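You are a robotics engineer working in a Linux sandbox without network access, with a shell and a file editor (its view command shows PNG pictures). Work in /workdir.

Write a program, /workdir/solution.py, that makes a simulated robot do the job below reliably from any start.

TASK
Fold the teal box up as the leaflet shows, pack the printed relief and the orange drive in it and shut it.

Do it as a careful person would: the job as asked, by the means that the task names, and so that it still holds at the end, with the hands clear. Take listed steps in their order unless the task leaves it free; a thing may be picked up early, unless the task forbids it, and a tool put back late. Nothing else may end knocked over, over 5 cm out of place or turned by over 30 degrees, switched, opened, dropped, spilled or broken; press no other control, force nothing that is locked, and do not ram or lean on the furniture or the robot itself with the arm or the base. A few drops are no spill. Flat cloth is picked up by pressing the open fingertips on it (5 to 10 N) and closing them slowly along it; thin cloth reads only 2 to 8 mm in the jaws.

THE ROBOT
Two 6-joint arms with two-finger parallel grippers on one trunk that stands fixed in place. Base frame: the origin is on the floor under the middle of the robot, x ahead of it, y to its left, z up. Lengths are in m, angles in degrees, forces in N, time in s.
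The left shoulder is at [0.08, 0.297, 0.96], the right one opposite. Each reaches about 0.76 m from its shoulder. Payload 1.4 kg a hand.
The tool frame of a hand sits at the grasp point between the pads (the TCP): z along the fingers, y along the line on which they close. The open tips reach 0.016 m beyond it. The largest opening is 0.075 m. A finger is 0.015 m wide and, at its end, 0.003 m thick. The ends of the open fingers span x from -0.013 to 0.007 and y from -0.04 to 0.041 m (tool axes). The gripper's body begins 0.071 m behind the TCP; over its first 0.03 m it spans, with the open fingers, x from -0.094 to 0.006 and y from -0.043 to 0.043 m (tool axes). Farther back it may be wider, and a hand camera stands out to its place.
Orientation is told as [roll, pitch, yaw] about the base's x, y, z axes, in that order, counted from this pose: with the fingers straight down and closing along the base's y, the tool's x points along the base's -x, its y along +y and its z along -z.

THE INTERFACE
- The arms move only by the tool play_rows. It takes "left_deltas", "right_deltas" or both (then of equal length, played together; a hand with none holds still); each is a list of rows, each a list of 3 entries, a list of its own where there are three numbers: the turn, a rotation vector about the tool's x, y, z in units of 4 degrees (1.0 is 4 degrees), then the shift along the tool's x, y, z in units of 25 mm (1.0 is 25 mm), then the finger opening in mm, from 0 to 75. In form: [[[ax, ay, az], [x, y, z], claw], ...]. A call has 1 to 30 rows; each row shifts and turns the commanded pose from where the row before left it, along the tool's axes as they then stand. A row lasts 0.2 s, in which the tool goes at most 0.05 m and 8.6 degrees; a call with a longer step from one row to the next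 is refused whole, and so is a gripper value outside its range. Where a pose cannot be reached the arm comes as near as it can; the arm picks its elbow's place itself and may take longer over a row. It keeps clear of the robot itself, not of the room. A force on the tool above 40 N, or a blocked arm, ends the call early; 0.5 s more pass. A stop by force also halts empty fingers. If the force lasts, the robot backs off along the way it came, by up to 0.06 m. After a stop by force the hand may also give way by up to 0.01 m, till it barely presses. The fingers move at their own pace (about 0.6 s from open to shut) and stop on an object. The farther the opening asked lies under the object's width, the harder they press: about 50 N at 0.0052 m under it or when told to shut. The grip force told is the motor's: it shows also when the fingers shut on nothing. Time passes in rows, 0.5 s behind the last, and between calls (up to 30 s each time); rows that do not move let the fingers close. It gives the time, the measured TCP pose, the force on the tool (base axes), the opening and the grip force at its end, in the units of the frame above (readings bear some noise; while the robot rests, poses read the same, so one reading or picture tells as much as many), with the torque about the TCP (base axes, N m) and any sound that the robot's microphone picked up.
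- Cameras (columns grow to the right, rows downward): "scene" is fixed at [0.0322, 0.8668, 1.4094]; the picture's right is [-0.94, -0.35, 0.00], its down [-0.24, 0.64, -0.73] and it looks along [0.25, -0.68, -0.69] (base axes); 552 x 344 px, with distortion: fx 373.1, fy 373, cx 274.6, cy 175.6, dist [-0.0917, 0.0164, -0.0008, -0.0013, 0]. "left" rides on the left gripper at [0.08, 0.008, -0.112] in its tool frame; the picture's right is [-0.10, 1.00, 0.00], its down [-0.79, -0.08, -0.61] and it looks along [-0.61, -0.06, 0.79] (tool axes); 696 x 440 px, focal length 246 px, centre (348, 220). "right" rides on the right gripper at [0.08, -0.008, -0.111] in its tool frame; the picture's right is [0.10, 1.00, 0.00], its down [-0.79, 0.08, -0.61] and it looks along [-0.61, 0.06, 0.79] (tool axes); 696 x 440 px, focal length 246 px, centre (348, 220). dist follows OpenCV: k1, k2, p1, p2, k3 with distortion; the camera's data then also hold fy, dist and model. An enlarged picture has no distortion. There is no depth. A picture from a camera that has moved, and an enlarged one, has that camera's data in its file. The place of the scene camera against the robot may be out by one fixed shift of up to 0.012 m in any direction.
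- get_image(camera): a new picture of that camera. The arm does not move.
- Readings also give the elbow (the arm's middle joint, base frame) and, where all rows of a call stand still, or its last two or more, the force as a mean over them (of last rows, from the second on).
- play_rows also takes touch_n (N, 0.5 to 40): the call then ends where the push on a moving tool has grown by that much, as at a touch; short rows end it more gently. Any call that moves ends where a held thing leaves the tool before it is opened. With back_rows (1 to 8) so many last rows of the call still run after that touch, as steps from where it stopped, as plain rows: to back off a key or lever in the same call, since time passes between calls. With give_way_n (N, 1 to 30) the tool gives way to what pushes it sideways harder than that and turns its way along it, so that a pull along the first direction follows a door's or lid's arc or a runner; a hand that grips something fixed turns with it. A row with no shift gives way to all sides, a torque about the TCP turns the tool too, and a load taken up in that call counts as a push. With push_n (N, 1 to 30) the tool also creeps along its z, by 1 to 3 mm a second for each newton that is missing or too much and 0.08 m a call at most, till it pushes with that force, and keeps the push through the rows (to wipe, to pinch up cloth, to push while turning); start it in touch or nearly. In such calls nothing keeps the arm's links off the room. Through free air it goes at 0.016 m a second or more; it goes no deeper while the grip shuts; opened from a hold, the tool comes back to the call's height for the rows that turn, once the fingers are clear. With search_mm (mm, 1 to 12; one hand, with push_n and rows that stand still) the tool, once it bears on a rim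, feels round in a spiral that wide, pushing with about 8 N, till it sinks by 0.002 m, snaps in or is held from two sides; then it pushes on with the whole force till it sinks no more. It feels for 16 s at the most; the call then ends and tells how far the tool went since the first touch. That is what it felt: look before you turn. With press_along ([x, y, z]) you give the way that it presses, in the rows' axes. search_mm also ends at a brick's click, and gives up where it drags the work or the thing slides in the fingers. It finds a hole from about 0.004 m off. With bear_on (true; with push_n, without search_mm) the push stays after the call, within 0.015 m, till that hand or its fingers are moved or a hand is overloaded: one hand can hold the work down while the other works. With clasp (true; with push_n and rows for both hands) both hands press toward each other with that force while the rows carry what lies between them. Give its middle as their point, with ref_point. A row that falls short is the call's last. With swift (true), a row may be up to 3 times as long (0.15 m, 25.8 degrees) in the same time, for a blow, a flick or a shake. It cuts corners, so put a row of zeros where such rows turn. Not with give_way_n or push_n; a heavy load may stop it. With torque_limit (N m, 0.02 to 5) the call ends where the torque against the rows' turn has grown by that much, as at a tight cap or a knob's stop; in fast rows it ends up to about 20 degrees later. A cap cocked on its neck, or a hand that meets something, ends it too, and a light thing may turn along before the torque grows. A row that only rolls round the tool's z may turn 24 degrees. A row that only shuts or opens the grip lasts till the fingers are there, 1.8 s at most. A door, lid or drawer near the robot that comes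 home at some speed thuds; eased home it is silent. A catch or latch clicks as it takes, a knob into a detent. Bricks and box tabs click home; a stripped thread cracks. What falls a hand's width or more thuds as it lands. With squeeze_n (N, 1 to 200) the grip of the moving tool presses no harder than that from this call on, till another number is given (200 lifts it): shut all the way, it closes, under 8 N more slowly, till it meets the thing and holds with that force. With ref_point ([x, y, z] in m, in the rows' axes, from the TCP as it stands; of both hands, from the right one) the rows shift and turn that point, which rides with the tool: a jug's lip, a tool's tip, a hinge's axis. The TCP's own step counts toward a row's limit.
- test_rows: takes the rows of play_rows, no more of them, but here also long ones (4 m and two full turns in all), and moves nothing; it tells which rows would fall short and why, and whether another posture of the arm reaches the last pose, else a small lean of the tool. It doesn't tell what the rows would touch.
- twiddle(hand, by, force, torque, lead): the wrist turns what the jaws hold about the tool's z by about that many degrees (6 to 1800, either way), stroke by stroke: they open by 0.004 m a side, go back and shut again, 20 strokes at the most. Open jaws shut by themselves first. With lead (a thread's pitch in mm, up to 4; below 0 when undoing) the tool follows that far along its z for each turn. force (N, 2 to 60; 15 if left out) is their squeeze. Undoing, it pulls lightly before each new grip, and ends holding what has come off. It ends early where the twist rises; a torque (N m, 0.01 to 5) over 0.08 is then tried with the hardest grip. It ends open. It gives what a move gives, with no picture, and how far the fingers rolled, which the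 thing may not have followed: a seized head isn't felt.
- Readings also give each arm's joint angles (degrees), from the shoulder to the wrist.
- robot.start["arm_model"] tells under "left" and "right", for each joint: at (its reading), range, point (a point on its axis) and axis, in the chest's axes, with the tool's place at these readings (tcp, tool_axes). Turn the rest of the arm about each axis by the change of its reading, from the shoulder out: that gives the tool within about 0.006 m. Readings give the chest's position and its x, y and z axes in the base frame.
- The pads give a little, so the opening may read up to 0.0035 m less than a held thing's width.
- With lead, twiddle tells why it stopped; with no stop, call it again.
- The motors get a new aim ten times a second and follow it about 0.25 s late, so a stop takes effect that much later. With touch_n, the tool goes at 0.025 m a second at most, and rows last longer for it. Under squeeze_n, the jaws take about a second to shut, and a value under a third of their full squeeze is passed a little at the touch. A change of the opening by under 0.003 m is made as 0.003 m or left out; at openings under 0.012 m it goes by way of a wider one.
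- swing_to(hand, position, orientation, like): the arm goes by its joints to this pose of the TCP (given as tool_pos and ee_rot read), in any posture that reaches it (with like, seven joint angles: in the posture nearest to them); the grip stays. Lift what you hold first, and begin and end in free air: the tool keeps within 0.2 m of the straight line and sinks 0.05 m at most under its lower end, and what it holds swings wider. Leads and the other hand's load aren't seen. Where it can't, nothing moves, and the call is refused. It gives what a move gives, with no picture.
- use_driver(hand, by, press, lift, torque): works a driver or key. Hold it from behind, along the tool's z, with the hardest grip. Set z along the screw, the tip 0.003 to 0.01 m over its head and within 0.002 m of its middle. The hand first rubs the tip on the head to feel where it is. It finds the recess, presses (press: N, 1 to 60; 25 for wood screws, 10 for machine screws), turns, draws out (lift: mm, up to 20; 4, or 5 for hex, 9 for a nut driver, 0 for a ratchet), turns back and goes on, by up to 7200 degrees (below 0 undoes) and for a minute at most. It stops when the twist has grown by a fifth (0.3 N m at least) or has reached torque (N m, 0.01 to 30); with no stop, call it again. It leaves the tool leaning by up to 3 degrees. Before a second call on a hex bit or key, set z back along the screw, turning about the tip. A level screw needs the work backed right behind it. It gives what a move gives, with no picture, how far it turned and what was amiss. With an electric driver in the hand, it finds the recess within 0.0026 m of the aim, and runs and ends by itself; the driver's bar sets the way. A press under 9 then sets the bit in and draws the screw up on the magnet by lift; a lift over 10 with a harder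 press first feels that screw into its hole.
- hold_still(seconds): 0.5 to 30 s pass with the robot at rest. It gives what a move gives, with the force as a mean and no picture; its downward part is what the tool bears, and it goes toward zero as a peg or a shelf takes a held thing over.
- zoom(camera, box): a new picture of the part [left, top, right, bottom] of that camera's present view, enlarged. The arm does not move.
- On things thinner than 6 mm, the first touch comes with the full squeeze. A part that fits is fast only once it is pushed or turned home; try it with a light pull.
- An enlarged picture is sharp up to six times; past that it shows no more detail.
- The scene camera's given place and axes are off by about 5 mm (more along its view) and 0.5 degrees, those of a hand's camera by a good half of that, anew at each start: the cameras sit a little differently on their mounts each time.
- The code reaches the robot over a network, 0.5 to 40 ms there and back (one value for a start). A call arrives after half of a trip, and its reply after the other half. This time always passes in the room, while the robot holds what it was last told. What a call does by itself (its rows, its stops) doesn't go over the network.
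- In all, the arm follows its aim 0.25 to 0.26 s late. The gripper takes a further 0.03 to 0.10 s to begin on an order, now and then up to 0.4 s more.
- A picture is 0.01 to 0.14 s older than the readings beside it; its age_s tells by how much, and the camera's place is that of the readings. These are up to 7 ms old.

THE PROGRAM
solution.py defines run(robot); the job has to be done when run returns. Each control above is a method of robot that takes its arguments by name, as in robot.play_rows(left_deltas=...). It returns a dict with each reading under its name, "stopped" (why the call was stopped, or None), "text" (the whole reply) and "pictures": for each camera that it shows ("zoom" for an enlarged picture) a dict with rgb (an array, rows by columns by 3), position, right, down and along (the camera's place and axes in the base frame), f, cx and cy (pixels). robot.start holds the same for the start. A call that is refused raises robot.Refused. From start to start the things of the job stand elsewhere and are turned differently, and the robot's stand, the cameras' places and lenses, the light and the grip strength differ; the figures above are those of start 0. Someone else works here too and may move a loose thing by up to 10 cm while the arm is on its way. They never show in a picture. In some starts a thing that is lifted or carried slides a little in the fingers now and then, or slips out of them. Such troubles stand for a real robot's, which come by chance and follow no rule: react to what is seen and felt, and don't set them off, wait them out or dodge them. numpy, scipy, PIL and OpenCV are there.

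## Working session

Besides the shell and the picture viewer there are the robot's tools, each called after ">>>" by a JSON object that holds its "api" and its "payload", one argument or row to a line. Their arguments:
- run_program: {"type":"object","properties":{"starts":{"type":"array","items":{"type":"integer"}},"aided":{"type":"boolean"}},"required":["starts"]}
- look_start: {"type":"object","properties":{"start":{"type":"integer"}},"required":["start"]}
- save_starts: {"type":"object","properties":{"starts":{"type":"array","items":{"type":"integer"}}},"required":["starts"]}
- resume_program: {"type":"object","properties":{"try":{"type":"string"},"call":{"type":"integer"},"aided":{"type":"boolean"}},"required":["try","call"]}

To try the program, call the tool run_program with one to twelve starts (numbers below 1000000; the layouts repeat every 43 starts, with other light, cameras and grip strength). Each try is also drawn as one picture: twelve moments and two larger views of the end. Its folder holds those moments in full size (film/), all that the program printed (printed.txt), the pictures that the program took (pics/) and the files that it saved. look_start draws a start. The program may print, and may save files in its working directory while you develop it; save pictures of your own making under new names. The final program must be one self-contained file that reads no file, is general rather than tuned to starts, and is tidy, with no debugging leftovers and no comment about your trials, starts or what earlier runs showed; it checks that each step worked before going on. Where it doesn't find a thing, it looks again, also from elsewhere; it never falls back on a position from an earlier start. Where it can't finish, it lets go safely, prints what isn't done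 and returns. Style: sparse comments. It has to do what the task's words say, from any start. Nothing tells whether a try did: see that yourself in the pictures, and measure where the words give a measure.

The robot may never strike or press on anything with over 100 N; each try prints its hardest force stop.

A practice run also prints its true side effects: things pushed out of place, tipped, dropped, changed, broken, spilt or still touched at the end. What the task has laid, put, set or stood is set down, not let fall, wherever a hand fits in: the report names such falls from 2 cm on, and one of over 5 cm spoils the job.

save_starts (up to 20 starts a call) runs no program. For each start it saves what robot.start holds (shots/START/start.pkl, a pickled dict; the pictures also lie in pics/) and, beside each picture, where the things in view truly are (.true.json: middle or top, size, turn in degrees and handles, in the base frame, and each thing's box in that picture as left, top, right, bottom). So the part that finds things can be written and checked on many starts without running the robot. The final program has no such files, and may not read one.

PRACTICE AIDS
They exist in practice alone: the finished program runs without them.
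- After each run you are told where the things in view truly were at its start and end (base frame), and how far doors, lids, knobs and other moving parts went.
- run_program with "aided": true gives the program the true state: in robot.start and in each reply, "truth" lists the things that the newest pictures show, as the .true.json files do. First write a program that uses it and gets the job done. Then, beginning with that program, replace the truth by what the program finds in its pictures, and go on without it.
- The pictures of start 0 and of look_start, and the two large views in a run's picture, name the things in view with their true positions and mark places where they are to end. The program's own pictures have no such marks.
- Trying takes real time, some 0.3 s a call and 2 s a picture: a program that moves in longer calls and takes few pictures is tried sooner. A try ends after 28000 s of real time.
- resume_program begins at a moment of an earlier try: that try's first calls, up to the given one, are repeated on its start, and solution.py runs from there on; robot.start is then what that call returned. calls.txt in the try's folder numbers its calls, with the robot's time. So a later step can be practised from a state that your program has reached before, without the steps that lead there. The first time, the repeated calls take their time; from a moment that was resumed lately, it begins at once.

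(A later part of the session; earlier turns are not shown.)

```bash
cd /workdir && cat src/f_stage.py src/h_front.py src/i_lid.py
```

```text
from e_things import *


class Stager(Handler):
    """Slides the box to where a step can be done. A need is a hand, its key poses, and spots that it lands on."""

    def slacks(self, B, needs):
        x, y, yaw = flat(B)
        yield min(32 - abs(y - 140), 3 * (12 - abs(yaw)))
        yield min(self.ground.room(self.card(B)) - 4, self.ground.support(apply(B, corners((-60,), (-87, 130), (0,)))))
        for _, _, spots in needs:
            yield min(self.ground.room(apply(B, spots)), self.ground.support(apply(B, spots)))
        for arm, way, _ in needs:
            for point in way:
                yield arm.margin(moved(B, point))

    def best_place(self, needs):
        best = (-np.inf, None)
        places = corners(range(335, 450, 10), (140, 122, 158), (0, 4, -4, 8, -8))
        for B in (planar(*p) for p in sorted(places, key=lambda p: norm((p - [388, 140, 0]) * [1, 2.5, 9]))):
            least = np.inf
            for slack in self.slacks(B, needs):
                least = min(least, slack)
                if least <= best[0] + 1:
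                    break
            else:
                best = (least, B)
            if best[0] >= 12:
                break
        return best

    def stage(self, *needs, within=None):
        """Meets the first need, and if it can the later ones too."""
        needs = [(arm, [moved(inv(self.box), point) for point in way], spots) for arm, way, spots in needs]
        if not within and min(self.slacks(self.box, needs[:1])) > 0:
            return
        for count in sorted({len(needs), min(len(needs), 2), 1}, reverse=True):
            slack, goal = self.best_place(needs[:count])
            if slack > 6:
                break
        for attempt in range(7):
            off = flat(goal) - flat(self.box)
            near = np.abs([off[0], off[1] / 2, 3 * wrap(off[2])]).max() < (within or 20) + 2 * attempt
            if near and min(self.slacks(self.box, needs[:count])) > min(slack - 5, 0) - attempt / 2:
                return
            self.drag(goal)
        raise Trouble('the box does not slide into place')

    def drag(self, goal, press=11):
        """Slides the box toward the goal with the left hand's open fingertips."""
        arm, hub = self.left, np.array([0, 108.0, 3])
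        turn = wrap(flat(goal)[2] - flat(self.box)[2])
        start, end = apply(self.box, hub), apply(goal, hub)
        if abs(turn) > 60:
            turn, end = self.turnabout(start, end, turn)

        def carried(t):
            B = planar(*(start + t * (end - start))[:2], flat(self.box)[2] + t * turn)
            return B @ pose(-hub * [1, 1, 0])

        steps = np.linspace(0, 1, int(max(norm(end - start) / 10, abs(turn) / 4)) + 3)
        boxes = [carried(t) for t in steps]
        self.clear(boxes[::len(boxes) // 10 + 1] + [boxes[-1], goal])
        self.park(self.right)
        # On the narrow back wall the table resists a turn least.
        options = [self.box @ pose(hub, rpy(0, -lean, yaw)) for lean in (0, 10) for yaw in (90, -90)[:1 if self.angles else 2]]
        options += [self.facing(arm, apply(self.box, [0, v, 3]), lean) for lean in (0, 12, 24, 36, 48) for v in (0, 180, 240)]
        for T in options:
            path = [B @ inv(self.box) @ T for B in boxes]
            if arm.margin(*[aim(P, 0, -press * Z) for P in path[::len(path) // 6 + 1] + path[-1:]], raised(T, 75)) > 6:
                self.box = planar(*flat(self.slide(arm, path, 75, press) @ self.box))
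                self.travel(arm, self.facing(arm, apply(self.box, [0, 60, 130])), 75)
                self.look(arm, span=120 if abs(turn) > 15 else 25)
                return
        raise Trouble('the box is out of reach')

    def turnabout(self, start, end, turn):
        """A box that lies the wrong way round first goes where it has room, then its short end swings past the far side."""
        hubs = corners(range(460, 290, -10), (end[1], end[1] - 20, end[1] + 20), (TABLE + 3,))
        hub = max(hubs, key=lambda p: min(self.ground.room(p[None]) - 235, 10) - abs(p[0] - max(end[0], self.ground.edge + 130)) / 20)
        if norm(hub - start) > 25 or self.ground.room(start[None]) < 230:
            return 0, hub
        return turn % 360, start
from g_fold import *


def combinations(**ranges):
    return [dict(zip(ranges, values)) for values in itertools.product(*ranges.values())]


def on_front(front, top, inner, r, off=0):
    """A point of the inner wall, r from its hinge, across the front crease."""
    return [0, 1.5] + 42.9 * ray(front) + 6.8 * ray(front + top) + r * ray(front + top + inner) + off * ray(front + top + inner - 90)


class Builder(Folder):
    """Raises the front wall and rolls the inner wall over the ears."""

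    def front_need(self, lean=12):
        c = Crease(self, self.right, [0, -86.6], [0, -1], -1, lean)
        way = [c.tips(-45, 72, -35, 52), c.tips(-7, 10, 0, 10, (0, -20)), c.tips(-7, 80, 0, 0), c.tips(105, 4, -45, 0)]
        return c.arm, way, corners((-15, 15), (-190,), (0,))

    def poke(self, c, length=90):
        """Catches the flat edge on a fingertip and lifts it."""
        def tip(s, z, force=(0, 0)):
            return c.tips(s, z, -12, 25, force, outer=True)

        self.go(c.arm, tip(length + 15, 60), tip(length + 9, 9))
        self.settle(c.arm)
        self.go(c.arm, tip(length + 7, 0.5), tip(length + 6, 0.5, (-1, -4)), tip(length, 0.5, (-4, -4)),
                *[tip(length, 0.5, (-10, -4))] * 2, pace=3)
        self.note(c, 'edge')
        self.go(c.arm, *[tip((length - t / 10) * cos(t), 0.5 + length * sin(t), 2 * ray(t + 90) - 7 * ray(t))
                         for t in (2, 5, 10, 15, 20, 25, 30)], pace=9)
        self.note(c, 'arc')
        self.hold(2)
        self.go(c.arm, tip(82, 52), tip(110, 70), c.tips(85, 95, -35, 52), pace=15)

    def rise(self, c):
        """Gets the shut fingers under the lifted edge and swings the wall up."""
        s, z = on_front(*map(self.angle, ('front', 'top', 'inner')), 40.3)
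        first = max(s - min(z - 3, 22), 40)

        def tip(p, force=(0, 0)):
            return c.tips(*p, -45, 0, force)

        self.go(c.arm, tip((max(s, 65) + 30, 70)), tip((max(s, 65) + 25, 40)), tip((max(s, 65) + 15, 4)))
        self.settle(c.arm)
        self.go(c.arm, tip((first, 4)), *[tip([0, 1.5] + np.interp(t, [10, 45, 90], [first, min(first, 60), 40]) * ray(t), 2 * ray(t + 90))
                                         for t in (10, 20, 30, 40, 50, 60, 70, 80, 92)], pace=8)
        self.note(c, 'rise')
        self.hold(3)
        self.go(c.arm, tip((30, 35)), tip((60, 40)), tip((85, 60)), c.tips(85, 95, -35, 52))

    def roll_over(self, c):
        """Presses the inner wall down on the ears, rocks them home, and pinches the two walls together."""
        arm = c.arm
        self.go(arm, c.tips(62, 70, -35, 52))
        self.settle(arm)
        self.go(arm, c.tips(20, 72, -35, 52), c.tips(-15, 72, -35, 52, (-2, 0)), pace=10)
        self.note(c, 'a')
        self.go(arm, c.tips(-32, 62, -35, 52, (-3, -2)), c.tips(-42, 46, -35, 52, (-3, -5)), pace=6)
        self.note(c, 'c')
        self.angles.update({'front ear+': 103, 'front ear-': 103})
        self.look(arm, combinations(front=range(68, 104, 4), top=range(30, 100, 12), inner=(15,)))
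        upright = c.where()[0, 0] + 0.75 * (self.angle('front') - 90)
        for out in (9, 0, 9, 0, 9, 1):
            way, lead = 1 if out > 4 else -1, 0
            for attempt in range(5):
                s, z = c.where()[0]
                if attempt and (upright + out - s) * way < 1.5:
                    break
                lead += (upright + out - s) * (attempt > 0)
                self.go(arm, c.tips(upright + out + lead, z - 2, -35, 54, (2 if way > 0 else -5, -6)), pace=5)
            self.note(c, 'rock')
        r, foot, way = -c.where()[0, 0] - 6, np.array([2, 12]), []
        for slope in (195, 205, 215, 230, 240, 250, 260, 270):
            span = foot - on_front(89, 85, slope - 174, r, 1.5)
            way.append(c.tips(*foot, min(atan2(span[1], span[0]), 0), norm(span), (-2, -np.interp(slope, [195, 240], [8, 6])), outer=True))
        self.go(arm, *way, pace=5, squeeze_n=35)
        self.go(arm, *[c.tips(*foot, 0, 9.8, (-1.5, -4), outer=True, shut=4)] * 4)
        self.note(c, 'clamp')
        self.go(arm, c.tips(-8, 12, 0, 9.8), *[c.tips(-18, 12, 0, 30)] * 3, c.tips(-18, 70, 0, 30), c.tips(20, 100, -20, 52))

    def seat(self, c):
        """Presses on the wall's top, so that the tabs click into their slots."""
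        self.go(c.arm, *[c.tips(-6.5, 62, 0, 0)] * 2, c.tips(-6.5, 53, 0, 0))
        self.settle(c.arm)
        self.go(c.arm, *[c.tips(-6.5, 44, 0, 0, (0, -force)) for force in (0, 4, 8, 14, 20, 20)], pace=3)
        self.note(c, 'seat')
        self.go(c.arm, c.tips(-6.5, 46, 0, 0), c.tips(-6.5, 75, 0, 0), c.tips(20, 100, -20, 52))

    def fold_front(self):
        arm, hinges = self.right, ('front', 'top', 'inner')
        lean = next((k for k in (0, 6, 12) if arm.margin(*self.front_need(k)[1]) > 10), 18)
        c = Crease(self, arm, [0, -86.6], [0, -1], -1, lean)
        self.lift(arm, 100)
        self.travel(arm, c.tips(85, 95, -35, 52))
        self.lift(self.left, 100)
        self.pin(self.left, 0, 70, 16, 18, 24)
        anywhere = combinations(front=range(0, 96, 6), top=range(0, 110, 12), inner=(0, 25, 60, 95))
        options, clicks = anywhere if 'front' in self.angles else [dict.fromkeys(hinges, 0)], self.clicks
        for _ in range(12):
            self.look(arm, options)
            front, top, inner = map(self.angle, hinges)
            if front > 80 and top + inner > 150:
                if self.clicks > clicks and top > 70:
                    self.lift(self.left, 100)
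                    return
                self.seat(c)
            elif front > 33:
                self.roll_over(c)
                self.angles.update({'front ear+': 90, 'front ear-': 90, 'side+': 88, 'side-': 88})
                options = anywhere + combinations(front=(90,), top=(75, 85), inner=(95, 105))
            elif on_front(front, top, inner, 40.3)[1] > 11:
                self.rise(c)
                options = combinations(front=range(8, 66, 4), top=range(0, 80, 8), inner=(inner,))
            else:
                self.poke(c)
                options = combinations(front=range(0, 40, 3), top=range(0, 60, 6), inner=(0,))
        raise Trouble('the front wall does not lock')
from h_front import *


def on_lid(back, lid, r, off=1.5):
    """A point of the lid, r from its hinge and `off` outside its middle, across the back crease."""
    return [0, 1.5] + 43 * ray(back) + r * ray(back + lid) + off * ray(back + lid - 90)


def ahead(p):
    """The same point across the front crease."""
    return np.array([-p[0] - 173.3, p[1]])


class Closer(Builder):
    """Swings the lid over and tucks its flap in."""

    def lid_needs(self):
        back, front = Crease(self, self.left, [42, 86.7], [0, 1], 1), Crease(self, self.right, [-18, -86.6], [0, -1], -1, 20)
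        middle = corners((0,), (0,), (0,))
        return ((self.left, [back.tips(215, 30, -36, 0), back.tips(-116, 107, -36, 0)], middle),
                (self.right, [front.tips(-46, 110, 2, 65), front.tips(-20, 46, 0, 25, (0, -10))], middle))

    def steady(self):
        """Holds the box by its front wall, leaning out of the flap's way."""
        c = Crease(self, self.right, [-18, -86.6], [0, -1], -1, 10)
        self.lift(c.arm, 100)
        self.travel(c.arm, c.tips(60, 110, -35, 52))
        self.look(c.arm)
        self.go(c.arm, c.tips(-5, 70, -35, 0), c.tips(-5, 54, -35, 0))
        self.settle(c.arm)
        self.go(c.arm, *[c.tips(-5, 43, -35, 0, (0, -force)) for force in (0, 0, 2, 5, 10)], pace=4)
        self.note(c, 'steady')

    def raise_lid(self):
        """Lifts the lid by its flap until it stays off the table."""
        c, flap = Crease(self, self.left, [0, 86.7], [0, 1], 1), self.angle('flap')

        def grip(t, r, gap, shut=None):
            roll = t + flap - 90
            return c.tips(*(on_lid(0.85 * t, 0.15 * t, 162.8, 0) + r * ray(t + flap) - gap / 2 * ray(roll)), roll, gap, shut=shut)

        self.travel(c.arm, grip(0, 85, 26))
        self.go(c.arm, grip(0, 42, 26))
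        self.settle(c.arm)
        self.go(c.arm, grip(0, 16, 26), pace=12)
        self.go(c.arm, *[grip(0, 16, 3, 0)] * 4, squeeze_n=12)
        self.note(c, 'grip')
        self.go(c.arm, *[grip(t, 16, 3, 0) for t in (5, 10, 20, 30, 40, 50, 58, 65, 50, 40, 28)], pace=19)
        self.go(c.arm, *[grip(28, 16, 30)] * 3, grip(28, 55, 30), c.tips(190, 170, -10, 30))

    def swing_lid(self):
        """Pushes the lid over from behind, until the wings are between the sides."""
        c = Crease(self, self.left, [42, 86.7], [0, 1], 1)

        def behind(back, lid):
            return c.tips(*(on_lid(back, lid, 164, 4) - 30 * ray(max(back + lid, 59))), -36, 0)

        self.go(c.arm, c.tips(235, 150, -15, 0), c.tips(245, 70, -28, 0), c.tips(215, 30, -36, 0), behind(13, 0))
        self.go(c.arm, *[behind(*k) for k in ((22, 2), (30, 4), (42, 7), (54, 9), (66, 11), (78, 12), (90, 14), (91, 25), (91, 35))], pace=15)
        self.note(c, 'upright')
        self.go(c.arm, *[behind(91, lid) for lid in (45, 55, 63)], pace=15)
        self.note(c, 'swung')
        self.angles.update({'back': 91, 'lid': 63})

    def tuck(self):
        """The right hand takes the lid over and bends the flap in; the left one backs the box."""
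        c, stop = Crease(self, self.right, [-18, -86.6], [0, -1], -1, 20), Crease(self, self.left, [-18, 86.7], [0, 1], 1)
        arm = c.arm

        def on(lid, up, roll, gap, force=0):
            return c.tips(*ahead(on_lid(90.5, lid, 141, 1.5 + up)), roll, gap, (0, -force))

        def astride(slope, flap, force=0):
            knee = on_lid(90.5, slope - 90.5, 162.8, 0)
            inner = ahead(knee - 22 * ray(slope) + 5.5 * ray(slope - 90))
            span = ahead(knee + 22 * ray(slope + flap) + 2.5 * ray(slope + flap - 90)) - inner
            return c.tips(*inner, atan2(span[1], span[0]), norm(span), -force * ray(180 - slope))

        lid = min(self.angle('back', 'lid') - 91, 66)
        self.go(arm, on(lid, 16, -18, 65))
        self.look(arm, ('lid', 45, 80), span=20)
        self.go(arm, on(lid, 16, -18, 65), on(68, 0, -18, 65), pace=10)
        self.note(c, 'take')
        self.go(stop.arm, raised(stop.arm.goal, 15), stop.tips(45, 100, -30, 0), stop.tips(35, 30, -12, 0), stop.tips(25, 6, -12, 0))
        self.settle(stop.arm)
        self.go(stop.arm, stop.tips(6, 5, -12, 0), stop.tips(6, -3, -12, 0), *[stop.tips(6, -2, -12, 0, (0, -k)) for k in (3, 8, 15)], pace=5)
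        self.note(stop, 'stop')
        self.go(arm, on(68, 2, 2, 65))
        self.look(arm, ('lid', 60, 78))
        rest = bent = min(self.angle('flap'), 70)
        self.go(arm, on(68, 2, 2, 65), astride(159, rest - 12))
        for flap, force in ((102, 4), (108, 5.5), (114, 7), (120, 8.5)):
            self.go(arm, *[astride(160, a, force * (a - rest) / (flap - rest)) for a in np.linspace(bent, flap, int((flap - bent) / 7) + 2)],
                    *[astride(slope, flap, force) for slope in (160, 163, 166, 169, 171)], squeeze_n=30)
            self.note(c, 'tuck')
            if arm.miss()[2] < 6:
                self.go(arm, on(81, 4, -30, 40), on(82, 3, -15, 36), on(90, 2, 0, 30, 2), *[on(90, 0, 0, 30, 8)] * 3, pace=6)
                self.note(c, 'pressed')
                self.hold(8)
                break
            self.go(arm, astride(166, flap, force), astride(160, flap, force))
            bent = flap
        else:
            self.go(arm, astride(159, rest - 12), on(68, 2, 2, 65))
        self.go(stop.arm, stop.tips(8, 0, -12, 0), stop.tips(16, 5, -12, 0), stop.tips(50, 60, -12, 0), stop.tips(90, 130, -12, 0))
        self.go(arm, arm.goal, raised(arm.goal, 30), on(55, 25, -10, 65), pace=10)

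    def shut(self):
        left, right = self.arms
        for _ in range(5):
            slope = self.angle('back', 'lid')
            if slope > 174:
                return
            if slope < 125:
                self.steady()
                if slope < 10:
                    self.lift(left, 100)
                    self.travel(left, self.crease('flap')[0].tips(-45, 75, 0, 75))
                    self.look(left, ('flap', 30, 100))
                    self.raise_lid()
                    self.look(left, combinations(back=range(0, 45, 3), lid=(0, 6)))
                    if self.angle('back', 'lid') < 10:
                        self.lift(right, 100)
                        continue
                self.swing_lid()
                out = -self.box[:3, 1]
                self.go(right, right.goal, *[pose(k * out + h * Z) @ right.goal for k, h in ((10, 8), (50, 30), (60, 90))])
            self.tuck()
            self.hold(3)
            self.look(right, combinations(back=(78, 84, 89), lid=range(45, 97, 3)))
        raise Trouble('the lid does not stay shut')
```

```bash
cd /workdir && cat src/j_job.py src/e_things.py dev.py solution.py st/full.py
```

```text
from i_lid import *


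class Job(Closer):

    def prepare(self):
        views = self.find_box()
        self.park(self.right)
        self.calibrate(self.left, views)
        self.park(self.left)
        self.calibrate(self.right, [])
        self.survey()

    def fold_sides(self):
        names = ['side+', 'side-', 'wing+', 'wing-']
        for k, name in enumerate(names[:2]):
            if self.angle(name) < 72:
                self.stage(*map(self.flap_need, names[k:]), self.front_need(), within=None if self.angles else 10)
                self.park(self.right)
                self.raise_flap(name, 76, 72, 140, 15)

    def tuck_ears(self):
        self.stage(self.front_need())
        self.fold_ears(1, 88, 163, 4)
        self.fold_ears(-1, 65, 145, 2)

    def build_front(self):
        self.lift(self.left, 120)
        self.park(self.left)
        self.search(self.things)
        self.clear([self.box])
        self.fold_front()

    def crease_lid(self):
        self.lift(self.right, 120)
        self.park(self.right)
        for name, *how in (('wing+', 88, 87, 161, 8), ('wing-', 88, 87, 163, 8), ('flap', 48, 48, 105, 2)):
            if self.angle(name) < how[0]:
                self.stage(self.flap_need(name), self.flap_need('wing-'), self.pack_need(), *self.lid_needs())
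                self.raise_flap(name, *how)

    def slots(self):
        return [self.box @ pose([u, 2, 3], rot(Z, 90)) for u in (33, -33)]

    def pack_need(self):
        return self.right, [raised(self.grip(self.slots()[0], 35), h) for h in (0, 65)], corners((0,), (0,), (0,))

    def packed(self, thing):
        u, v, _ = np.abs(apply(inv(self.box), apply(thing.pose, thing.corners)) - [0, 2, 0]).max(0)
        return max(u, v) < 69

    def inspect(self):
        """Looks into the box from above."""
        arm = self.left
        self.lift(arm, 130)
        self.travel(arm, self.facing(arm, apply(self.box, [0, 25, 150]), -8), 75)
        self.look(arm)
        pic, inside = self.picture(arm), norm(Ground.GRID - self.box[:3, 3], axis=2) < 75
        for thing in self.things:
            found = thing.find(pic, arm.eye(), inside, 3)
            self.note(None, thing, found)
            if found:
                thing.pose = found[2]
            elif self.packed(thing):
                thing.pose = None
        self.park(arm)
        self.search([thing for thing in self.things if thing.pose is None])

    def pack(self):
        self.stage(self.pack_need(), *self.lid_needs())
        self.inspect()
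        for _ in range(12):
            loose = [thing for thing in self.things if not self.packed(thing)]
            if not loose:
                return
            thing = min(loose, key=lambda thing: thing.pose[0, 3])
            self.locate(thing)
            free = [Q for Q in self.slots() if thing.distance(Q, self.others(thing)) > 3]
            if self.carry(thing, free, (30, 35, 25, 40), 58):
                self.lift(self.right, 120)
                self.park(self.right)
                self.inspect()
            else:
                self.shift_aside(thing, [self.box])
        raise Trouble('the things are not in the box')

    def recover(self):
        """Sets down what is held, and draws both hands back."""
        for arm in self.arms[::-1]:
            try:
                arm.goal = arm.tip(arm.meant)
                if arm is self.right and self.held and arm.opening > 45:
                    self.bring(*self.held, 62)
                    self.put(self.held[0])
                self.held = None
                self.go(arm, *[aim(arm.goal, min(arm.opening + 8, 75))] * 2, arm.goal @ pose(-55 * Z), pace=12)
                self.lift(arm, 150)
                self.park(arm)
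            except Trouble as trouble:
                print('While drawing back:', trouble)

    def work(self):
        steps = [(self.prepare, 'find the box and the things'), (self.fold_sides, 'raise the sides'),
                 (self.tuck_ears, 'fold the ears in'), (self.build_front, 'roll the front wall over'),
                 (self.crease_lid, 'raise the wings and the flap'), (self.pack, 'pack the relief and the drive'),
                 (self.shut, 'shut the lid')]
        for k, (step, _) in enumerate(steps):
            for _ in range(4):
                try:
                    step()
                    break
                except Trouble as trouble:
                    print('Trouble:', trouble)
                    self.recover()
            else:
                print('Not done:', '; '.join(words for _, words in steps[k:]))
                return
        for arm in self.arms:
            self.lift(arm, 130)
            self.park(arm)
        print('The box is folded, packed and shut.')


def run(robot):
    Job(robot).work()
from d_eyes import *


class Handler(Watcher):
    """Finds, shifts and carries the things to pack."""

    def __init__(self, robot):
        super().__init__(robot)
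        self.things = [Thing('relief', (118, 52, 20)), Thing('drive', (95, 52, 18))]
        self.held = None

    def note(self, *words):
        pass

    def lift(self, arm, height, gap=None):
        self.go(arm, aim(arm.goal, gap), raised(arm.goal, max(TABLE + height - arm.goal[2, 3], 1)))

    def lookouts(self):
        spots = ((330, -210, 0, 0), (400, -130, 22, -35), (390, -260, 22, 35), (290, -60, -6, 0), (290, -340, -6, 0),
                 (370, 60, 15, 0), (470, -200, 30, 0))
        return [self.facing(self.right, np.array([x, y, TABLE + 200]), lean, turn) for x, y, lean, turn in spots]

    def spy(self, thing, pic, eye, share=0.9):
        """Looks for the thing in one picture; true if it was seen clearly."""
        x, y = Ground.GRID[..., 0], Ground.GRID[..., 1]
        found = thing.find(pic, eye, (x > self.ground.edge) & (y > self.ground.end) & (x < 820) & (self.ground.field > -30))
        if found and (found[1] > share or thing.pose is None):
            thing.pose = found[2]
        self.note(None, thing, found)
        return bool(found) and found[1] > share and norm((found[2] - eye)[:3, 3]) < 520

    def search(self, things):
        arm, missing = self.right, list(things)
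        self.lift(arm, 150, 75)
        for T in self.lookouts():
            if missing:
                self.travel(arm, T, 75)
                pic = self.picture(arm)
                missing = [thing for thing in missing if not self.spy(thing, pic, arm.eye())]
        for thing in missing:
            if thing.pose is None:
                raise Trouble('the %s is not to be seen' % thing.name)

    def survey(self):
        """Maps the table and finds the things on it."""
        for T in self.lookouts()[:2]:
            self.travel(self.right, T, 75)
            self.picture(self.right)
        views, self.views = [(pic, arm.eye(q)) for pic, arm, q in self.views], []
        self.ground = Ground(views, self.box)
        self.search([thing for thing in self.things if not any(self.spy(thing, *view) for view in views[:-3:-1])])

    def locate(self, thing):
        """Takes a close look at the thing, and searches for it if it has gone."""
        arm = self.right
        for attempt in range(3):
            p = thing.pose[:3, 3]
            out = unit((p - arm.pivots[0]) * [1, 1, 0])
            views = [self.facing(arm, p - back * out + 130 * Z, lean, 25 * attempt)
                     for back, lean in ((0, 0), (-30, -8), (40, 12), (90, 25), (140, 35), (200, 40))]
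            self.lift(arm, 110, 75)
            self.travel(arm, next((T for T in views if arm.margin(T) > 5), views[-1]), 75)
            if self.spy(thing, self.picture(arm), arm.eye(), 0.75):
                return
            thing.pose = None
            self.search([thing])
        raise Trouble('the %s is not to be made out' % thing.name)

    def card(self, B=None):
        return apply(self.box if B is None else B, CARD.place(CARD.frames(self.angles), slice(None, None, 3)))

    def others(self, thing):
        return np.vstack([apply(other.pose, other.points) for other in self.things if other is not thing])

    def fits(self, thing, T, gap):
        """Whether the right hand has room at this pose."""
        arm, card = self.right, self.card()
        near = np.vstack([self.others(thing), card[card[:, 2] > TABLE + 8]])
        hand = apply(T, np.vstack(arm.shape(gap) + [[80, 0, -128]]))
        return arm.clearance(T, gap, near) > 2 and self.ground.room(hand) > 8 and hand[-1, 2] > TABLE + 45

    def grip(self, P, lean):
        return P @ pose([4 * sin(lean), 0, 6.5 + 4 * sin(lean)], rpy(0, -lean, 0))

    def grips(self, P, lean):
        """The reachable ones of the two ways to hold a thing across its width."""
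        options = [self.grip(P @ pose(R=rot(Z, turn)), lean) for turn in (0, 180)]
        return [T for T in options if self.right.margin(T, raised(T, 65), T @ pose(-60 * Z)) > 7]

    def carry(self, thing, targets, leans, height):
        """Brings the thing to the first target that can be reached. None if there is none."""
        picks = [(lean, T, gap) for gap in (75, 63) for lean in leans for T in self.grips(thing.pose, lean) if self.fits(thing, T, gap)]
        plan = next(((*pick, G) for Q in targets for pick in picks for G in self.grips(Q, pick[0]) if self.fits(thing, G, 52)), None)
        if plan is None:
            return None
        lean, T, gap, G = plan
        if self.take(thing, T, gap, lean):
            self.bring(G, lean, height)
            thing.pose = G @ inv(self.grip(np.eye(4), lean))
            self.put(G)
        return True

    def take(self, thing, T, gap, lean):
        arm, before = self.right, thing.pose
        self.travel(arm, raised(T @ pose(-60 * Z), 35), 75)
        self.go(arm, T @ pose(-60 * Z))
        if not self.spy(thing, self.picture(arm), arm.eye(), 0.55):
            return False
        dx, dy, yaw = flat(thing.pose) - flat(before)
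        if np.hypot(dx, dy) > 20 or abs(wrap(yaw, 180)) > 15:
            return False
        T = pose(thing.pose[:3, 3], rot(Z, wrap(yaw, 180))) @ pose(-before[:3, 3]) @ T
        self.go(arm, aim(T @ pose(-32 * Z), gap))
        self.settle(arm)
        self.go(arm, T, T, pace=7)
        if arm.miss()[2] < 6:
            self.go(arm, aim(T, 55), *[aim(T, 40)] * 5, squeeze_n=40)
            if 45 < arm.opening < 56:
                self.held = T, lean
                return True
        self.go(arm, *[aim(T, gap)] * 3, T @ pose(-60 * Z))
        return False

    def bring(self, G, lean, height):
        """Carries the held thing level and low to above G."""
        arm, tilt = self.right, rpy(0, -lean, 0)
        self.go(arm, raised(arm.goal, max(G[2, 3] + height - arm.goal[2, 3], 1)), pace=15)
        way = [pose([*P[:2, 3], G[2, 3] + height], rot(Z, atan2(-P[0, 1], P[1, 1])) @ tilt) for P in self.route(arm, raised(G, height))]
        self.go(arm, *way, pace=25)
        self.settle(arm)
        if not 45 < arm.opening < 56:
            raise Trouble('a thing slipped from the fingers')

    def put(self, G):
        arm = self.right
        self.go(arm, raised(G, 12), pace=10)
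        if arm.miss()[2] > 9:
            raise Trouble('a thing met something on its way down')
        self.go(arm, raised(G, -3), raised(G, -3), pace=4)
        self.held = None
        self.go(arm, *[aim(raised(G, -1), 58)] * 4, raised(G, 25), pace=8)
        self.go(arm, raised(G, 70), aim(raised(G, 100), 75))

    def slide(self, arm, path, gap, press):
        """Presses on something with the fingertips and takes it along. Gives the move that they made."""
        T, G = path[0], path[-1]
        self.travel(arm, raised(T, 75), gap)
        self.go(arm, raised(T, 10))
        self.settle(arm, 3)
        self.go(arm, raised(T, -3), aim(T, gap, -press * Z), pace=4)
        before = arm.tip()
        pulls = [0.35 * press * unit((B - A)[:3, 3] + 1e-6) * min(norm((B - A)[:3, 3]) / 4, 1) - press * Z for A, B in zip(path, path[1:])]
        self.go(arm, *[aim(P, gap, f) for P, f in zip(path, pulls[:1] + pulls)], aim(G, gap, -press * Z))
        move = arm.tip() @ inv(before)
        self.go(arm, G, raised(G, 110))
        return move

    def pull(self, thing, targets):
        """Slides a thing that can't be gripped where it lies."""
        arm, P = self.right, thing.pose

        def swept(Q):
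            return min(thing.distance(pose(p, P[:3, :3]), self.others(thing)) for p in np.linspace(P, Q, 12)[2:, :3, 3])

        for Q in sorted(targets[:40], key=lambda Q: swept(Q) < 3)[:4]:
            for lean, turn in ((0, 0), (20, 0), (32, 90), (32, -90), (45, 90), (45, -90), (56, 90), (56, -90)):
                T = self.facing(arm, P[:3, 3] + (thing.size[2] + 2 * sin(lean)) * Z, lean, turn)
                steps = np.linspace(0, 1, int(norm((Q - P)[:3, 3]) / 12) + 2)
                path = [self.facing(arm, T[:3, 3] + t * (Q - P)[:3, 3], lean, turn) for t in steps]
                if arm.margin(*[aim(K, 0, -7 * Z) for K in (T, path[-1])], raised(T, 75)) > 6 and self.fits(thing, T, 0):
                    self.slide(arm, path, 0, 7)
                    thing.pose = pose(Q[:3, 3], P[:3, :3])
                    return
        raise Trouble('the %s is out of reach' % thing.name)

    def in_way(self, thing, P, boxes, spare=0):
        """Whether a thing at P would hinder the box on its way through these poses, or the work at the last."""
        u, v, _ = np.abs(apply(inv(boxes[-1]), apply(P, thing.points))).T - spare
        if 'inner' not in self.angles and ((u < 138) & (v < 200) | (u < 55) & (v < 238)).any():
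            return True
        gaps = [thing.distance(P, self.card(B)) for B in boxes]
        return min(gaps) < (spare or min(gaps[0], 3) - 4)

    def shelves(self, thing, boxes):
        """Free places on the table from which the thing can be packed, the handiest first."""
        places = sorted(corners(range(310, 520, 20), range(-400, -40, 20), (90, 50, 130)),
                        key=lambda p: norm((p - [400, -190, 90]) * [1, 1, 0.7]))
        found, others = [], self.others(thing)
        for Q in (planar(*p) for p in places):
            P = apply(Q, thing.corners)
            if (min(self.ground.room(P) - 15, self.ground.support(P), thing.distance(Q, others) - 18) > 12
                    and not self.in_way(thing, Q, boxes, 12) and self.grips(Q, 30)):
                found.append(Q)
            if len(found) == 25:
                break
        return found

    def shift_aside(self, thing, boxes):
        targets = self.shelves(thing, boxes)
        if not targets:
            raise Trouble('there is no room for the %s' % thing.name)
        if not self.carry(thing, targets, (10, 0, 20, 30, 38), 58 if self.angles else 36):
            self.pull(thing, targets)
        self.locate(thing)

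    def clear(self, boxes):
        for thing in sorted(self.things, key=lambda thing: thing.pose[0, 3]):
            if self.in_way(thing, thing.pose, boxes):
                self.park(self.left)
                self.locate(thing)
                for _ in range(4):
                    if self.in_way(thing, thing.pose, boxes):
                        self.shift_aside(thing, boxes)
import sys,glob,pickle,json,time
sys.path.insert(0,'/workdir/src')
import importlib,os
top=importlib.import_module(sorted(os.path.basename(f)[:-3] for f in glob.glob('/workdir/src/?_*.py'))[-1])
globals().update({k:v for k,v in vars(top).items() if not k.startswith('__')})
np.set_printoptions(linewidth=200,suppress=True,precision=1)
NM={'front wall':'front','wall top':'top','inner wall':'inner','back wall':'back','lid':'lid','lid flap':'flap','left side':'side-','right side':'side+','left front ear':'front ear-','right front ear':'front ear+','left back ear':'back ear-','right back ear':'back ear+','left lid wing':'wing-','right lid wing':'wing+'}
SH={k:(''.join(w[0] for w in k.rstrip('+-').split())+k[-1] if k[-1] in'+-' else k[:3]) for k in NM.values()}
Base=Job
class Dev(Base):
    n=0
    def __init__(s,robot):
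        s.truth={};s.tr={};s.absorb(robot.start);s.mock=type(robot).__name__=='Mock';s.clock=0;super().__init__(robot)
    def absorb(s,r):
        for t in r.get('truth',[]):
            k=t['name'].replace('teal box ','');s.truth[k]=t
            if k in NM: s.tr[NM[k]]=t['now']
    def call(s,name,**k):
        r=super().call(name,**k);s.absorb(r);s.n+=1;s.clock=r.get('clock',s.clock)
        if r.get('stopped') or 'out of reach' in r.get('text',''): print(s.n,'STOP',(r.get('stopped') or r['text'][r['text'].find('out of reach')-11:])[:200])
        if r.get('heard'): print(s.n,'SOUND',r['heard'])
        s.save()
        return r
    def trueB(s): t=s.truth['teal box'];return np.array([t['centre'][0]*1000,t['centre'][1]*1000,t['yaw']])
    def ang(s,*names): return ' '.join('%s=%.0f'%(SH[k],s.tr[k]) for k in (names or s.tr) if k in s.tr and abs(s.tr[k])>.5)
    def look(s,arm,*scans,**k):
        if s.mock: s.n+=1;return s.robot.look(s,arm,scans)
        f=super().look(arm,*scans,**k)
        names=[x for sc in scans for x in([sc[0]] if isinstance(sc,tuple) else sc[0])]
        names+=[k for k in s.tr if k not in names and abs(s.tr[k]-s.angle(k))>5]
        print(s.n,'look',arm.hand[0],f['count'],'%.2f'%f['share'],flat(s.box),flat(s.box)-s.trueB() if s.truth else '',' '.join('%s=%.0f/%.0f'%(SH[k],s.angle(k),s.tr.get(k,-1)) for k in names))
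        s.save()
        return f
    def st(s,c,tag,*names):
        a=c.arm;w=c.where()
        print(s.n,tag,'in',w[0],'out',w[1],'F',a.force,'gap %.1f %.0f'%(a.opening,a.grip),s.ang(*names))
    def note(s,c,tag,*names):
        if isinstance(tag,Thing):
            f=names[0];t=s.truth.get('printed relief' if tag.name=='relief' else 'orange drive')
            d=flat(f[2])-[t['centre'][0]*1000,t['centre'][1]*1000,t['yaw']] if f and t else np.zeros(3);d[2]=wrap(d[2],180)
            print(s.n,'spy',tag.name,f and '%.2f %.2f %s %s'%(f[0],f[1],flat(f[2]),d))
        elif c: s.st(c,tag,*s.changed())
        else: print(s.n,tag,s.ang(*s.changed()))
    def changed(s):
        last=s.__dict__.setdefault('last',{});ch=[k for k in s.tr if abs(s.tr[k]-last.get(k,0))>1.5];last.update({k:s.tr[k] for k in ch});return ch or ['none']
    def save(s):
        if not s.mock: pickle.dump({k:(v if k!='views' else []) for k,v in s.__dict__.items() if k not in('robot','ground')},open('state%d.pkl'%s.n,'wb'))
        if not s.mock and getattr(s,'ground',None) and not os.path.exists('ground.pkl'): pickle.dump(s.ground,open('ground.pkl','wb'))
    def sight(s,arm,yaws,pic=None):
        if s.mock and pic is None: return dict(T=inv(s.box)@arm.eye(),H=np.eye(6)*1000,count=200,share=1)
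        f=super().sight(arm,yaws,pic);print(s.n,'sight',f and (f['count'],round(f['share'],2)));return f
    def shot(s,w=60,p=None):
        c=s.robot.start['pictures'].get('scene') if not hasattr(s,'cam0') else s.cam0
        pic=Picture(dict(c,rgb=np.zeros((8,8,3),'u1')));x,y=pic.project(pic.T,s.box[:3,3] if p is None else p)
        x=np.clip(x,w,552-w);y=np.clip(y,w*.62,344-w*.62)
        return s.call('zoom',camera='scene',box=[int(x-w),int(y-w*.62),int(x+w),int(y+w*.62)])
def traced(name):
    def f(s,*a,**k):
        print(s.n,'>>',name,*[x.name if isinstance(x,Thing) else x if isinstance(x,str) else flat(x) for x in a if isinstance(x,(Thing,str)) or getattr(x,'shape',0)==(4,4)],'t=%.0f'%s.clock);s.save()
        r=getattr(Base,name)(s,*a,**k)
        if name=='survey': print('ground',s.ground.edge,s.ground.end,[next((x for x in range(400,900,5) if s.ground.room(np.array([[x,y,TABLE]]))<=0),0) for y in (-100,20,170,360)])
        return r
    setattr(Dev,name,f)
for k in 'survey fold_sides tuck_ears build_front crease_lid pack shut recover drag pull take put raise_flap poke rise roll_over seat steady raise_lid swing_lid tuck'.split(): traced(k)
def rundir(run): return glob.glob('/workdir/runs/%03d_start%d'%run if isinstance(run,tuple) else '/workdir/runs/%03d_*'%run)[0]
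def back(robot,run,n):
    s=Dev.__new__(Dev);s.__dict__=pickle.load(open(rundir(run)+'/state%d.pkl'%n,'rb'));s.robot=robot;s.mock=type(robot).__name__=='Mock'
    g=rundir(run)+'/ground.pkl';s.ground=pickle.load(open(g,'rb')) if os.path.exists(g) else None
    s.cam0=pickle.load(open('/workdir/shots/%d/start.pkl'%(int(rundir(run).split('start')[1])%43),'rb'))['pictures']['scene'];s.cam0['rgb']=None
    if s.mock and hasattr(robot,'sync'): robot.sync(s)
    return s
def getpic(f):
    p=json.load(open(f+'.json'));p['rgb']=cv2.imread(f+'.png')[:,:,::-1].copy();return p
def balls(a):
    T=a.goal;g=a.gap/2;B=[]
    for sy in (1,-1):
        for h,r,xs in ((4,5,(0,)),(14,7,(-1,-11)),(28,8,(-2,-14,-26)),(44,11,(-5,-22,-40)),(62,14,(-8,-32,-56,-78))): B+=[(x,sy*(g+r*.6),-h,r) for x in xs]
    B+=[(x,y,-100,20) for x in (-12,-44,-76) for y in (-30,0,30)]+[(-44,0,z,36) for z in (-135,-170,-205)]+[(80,0,-128,22),(45,0,-140,12),(10,0,-150,12)]
    B=np.array(B,float);F,P,A=a.chain(a.meant)
    arm=[np.r_[P[3],50],np.r_[P[4],45]]+[np.r_[P[3]+(P[2]-P[3])*t,42] for t in (.25,.5,.75,1)]
    return np.vstack([np.c_[apply(T,B[:,:3]),B[:,3]],arm])
def apart(s):
    A,C=balls(s.left),balls(s.right);return (norm(A[:,None,:3]-C[:,:3],axis=2)-A[:,None,3]-C[:,3]).min()
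import sys; sys.path.insert(0,'/workdir')
from dev import *
def run(robot):
    b=back(robot,(82,10),141);a=b.left
    for name,press,S in (('side+',18,22),('side-',18,22),('wing+',18,22),('wing-',15,18),('flap',18,26)):
        c,L=b.crease(name);d=9;r0=-2.3
        def p(tag):
            w=c.where();print('%s %.1f,%.1f|%.1f g%.1f/%.0f F%.0f th%.1f'%(tag,*w[0],w[1,1],a.opening,a.grip,a.force[2],b.tr.get(name,-9)),end='; ')
        b.travel(a,c.tips(-45,75,0,75));b.look(a,*[(k,0,40) for k in ('side+','side-','wing+','wing-') if b.tr.get(k,0)>3 and k not in b.angles])
        print(name,press,S)
        g=L+d+7
        b.go(a,c.tips(-d,12,r0,g));b.settle(a);b.go(a,c.tips(-d,7,r0,g),pace=9)
        b.go(a, *[c.tips(-d, 3, r0, g, (0, -force)) for force in (0, 5, press)],pace=2);p('on')
        b.go(a,*[c.tips(0, 2.5, r0, L, (0, -press), shut=L-10)]*4, squeeze_n=S);p('sq')
        g=a.opening;s0=c.where()[0]
        if g>L-7:
          for roll in (8,16,24,32):
            b.go(a,c.tips(*s0, roll, g, (0, -press), shut=L-10));p(roll)
            if b.tr[name]<roll*.5: break
        else: roll=0
        print()
        b.go(a,c.tips(*s0,roll,g,(0,-10),shut=g+12),c.tips(s0[0]-3,3,roll/2,g+20,(0,-4)),c.tips(-d,12,0,70),c.tips(-45,75,0,75));print(b.ang(name))
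import sys; sys.path.insert(0,'/workdir')
from dev import *
def run(robot):
    Dev(robot).work()
```

```bash
cd /workdir && cat runs/085_start*/solution.py; cat runs/087_start10/printed.txt; grep -n "side" runs/082_start13/printed.txt | head -20; ls runs/087_start10 | head -20
```

```text
import sys; sys.path.insert(0,'/workdir')
from dev import *
def flatten(b,c,length,angle,end,press,pin):
    edge = length * cos(angle) + 1.5
    d = min(68 - edge, 56);G=('side+','back ear+','front ear+','front','back')
    def bear(roll, gap, force=press,out=0):
        T,g,W=c.tips(-d, 3, roll, gap, (0, -force))
        return T,g,W+c.tips(-d, 3, roll, gap,(0,0))[2]+aim(T,g,-out*Z,gap/2*np.sign(T[:3,1]@b.box[:3,:3]@c.way))[2]
    b.land(c, d, 0, length + 10)
    b.go(c.arm, bear(0, 75, 0), bear(0, 75), pace=2, squeeze_n=40)
    def at(a):
        s, z = 0.8 * length * ray(a) + 1.5 * ray(a - 90) + [d, -1.5]
        roll = min(a - 88, 28, atan2(z, s))
        return roll, (d * sin(a) + 1.5 + 1.5 * cos(a)) / sin(a - roll)
    b.go(c.arm, *[bear(0, gap) for gap in np.arange(d + edge, d + 3, -5)], *[bear(*at(a)) for a in (93,100,108,116,124,132)]);b.st(c,132,*G)
    for a,out in ((140,5),(148,10),(156,14),(164,16)):
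        b.go(c.arm,bear(*at(a),pin,out));b.st(c,a,*G)
    b.shot();b.hold(8)
    b.go(c.arm,*[bear(at(a)[0],at(a)[1]+6,10) for a in (150,135,120,105)],bear(8,70,8),c.tips(-d,8,0,75),c.tips(-d,60,0,75))
    print(b.ang(*G))
def run(robot):
    b=back(robot,(82,10),141);a=b.left
    b.raise_flap('side+',50,50,130,2)
    c,L=b.crease('side+');flatten(b,c,L,b.angle('side+'),165,20,16)
    for name in ('side-','wing+','wing-','flap'):
        c,L=b.crease(name)
        b.travel(a,c.tips(-45,75,0,75));b.look(a,('side+',0,120));b.catch(c,L);print(b.ang(name));b.go(a,c.tips(-45,75,0,75))
143 look l 237 0.92 [374.4 136.2  -7.2] [ 3.4 -1.8 -0.2] 
side+ 18 22
on -5.2,2.9|1.1 g58.1/1 F18 th0.5; sq 0.0,2.4|0.6 g45.6/13 F17 th0.8; 8 3.5,3.3|8.9 g42.1/10 F18 th11.2; 16 5.6,3.2|14.1 g39.8/17 F18 th17.7; 24 5.9,2.9|15.4 g31.5/0 F16 th6.0; 
s+=6
155 look l 197 0.98 [373.6 136.2  -7.4] [ 2.6 -2.8 -0.4] 
side- 18 22
on -6.3,1.0|-0.4 g56.8/0 F18 th0.1; sq -3.7,1.0|-1.1 g45.1/13 F16 th0.4; 8 0.5,1.6|7.7 g40.5/15 F18 th12.0; 16 1.3,1.5|12.9 g39.8/17 F20 th19.0; 24 1.4,2.4|19.0 g39.5/17 F20 th26.9; 32 1.2,3.2|24.4 g39.3/18 F19 th34.8; 
s-=12
168 look l 126 0.89 [375.2 139.   -7.4] [ 3.2  0.  -0.4] s-=0/12
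wing+ 18 22
on -4.5,1.5|-0.1 g49.7/1 F18 th0.3; sq -2.8,1.3|-0.8 g38.6/15 F18 th0.5; 8 0.7,2.0|6.7 g35.0/12 F18 th12.4; 16 4.6,2.0|9.3 g26.3/0 F19 th0.2; 

179 look l 139 0.96 [372.4 139.   -6.6] [ 2.4  1.  -0.6] s-=0/12
wing- 15 18
on -8.8,0.2|-1.2 g49.6/0 F13 th0.5; sq -2.5,-0.0|-1.5 g36.1/8 F11 th1.4; 8 0.8,0.8|5.6 g32.1/15 F18 th12.6; 16 2.1,0.5|7.7 g25.5/0 F15 th0.1; 

190 look l 221 0.88 [374.3 138.7  -7.3] [ 4.3  0.7 -0.3] s-=0/12
flap 18 26
on -10.2,1.2|-0.6 g49.7/0 F17 th0.2; sq 2.3,1.6|0.5 g29.5/17 F18 th3.1; 8 2.3,2.2|6.0 g28.8/23 F19 th12.5; 16 2.0,2.6|10.4 g28.8/23 F20 th20.3; 24 1.5,3.5|14.8 g28.7/22 F17 th27.7; 32 1.5,4.1|19.3 g28.7/22 F21 th35.9; 
fla=10
21:35 >> fold_sides t=48
26:52 >> raise_flap side+ t=81
44:105 >> raise_flap side- t=174
calls.txt
film
film.png
ground.pkl
pics
printed.txt
solution.py
state142.pkl
state143.pkl
state144.pkl
state145.pkl
state146.pkl
state147.pkl
state148.pkl
state149.pkl
state150.pkl
state151.pkl
state152.pkl
state153.pkl
state154.pkl
```

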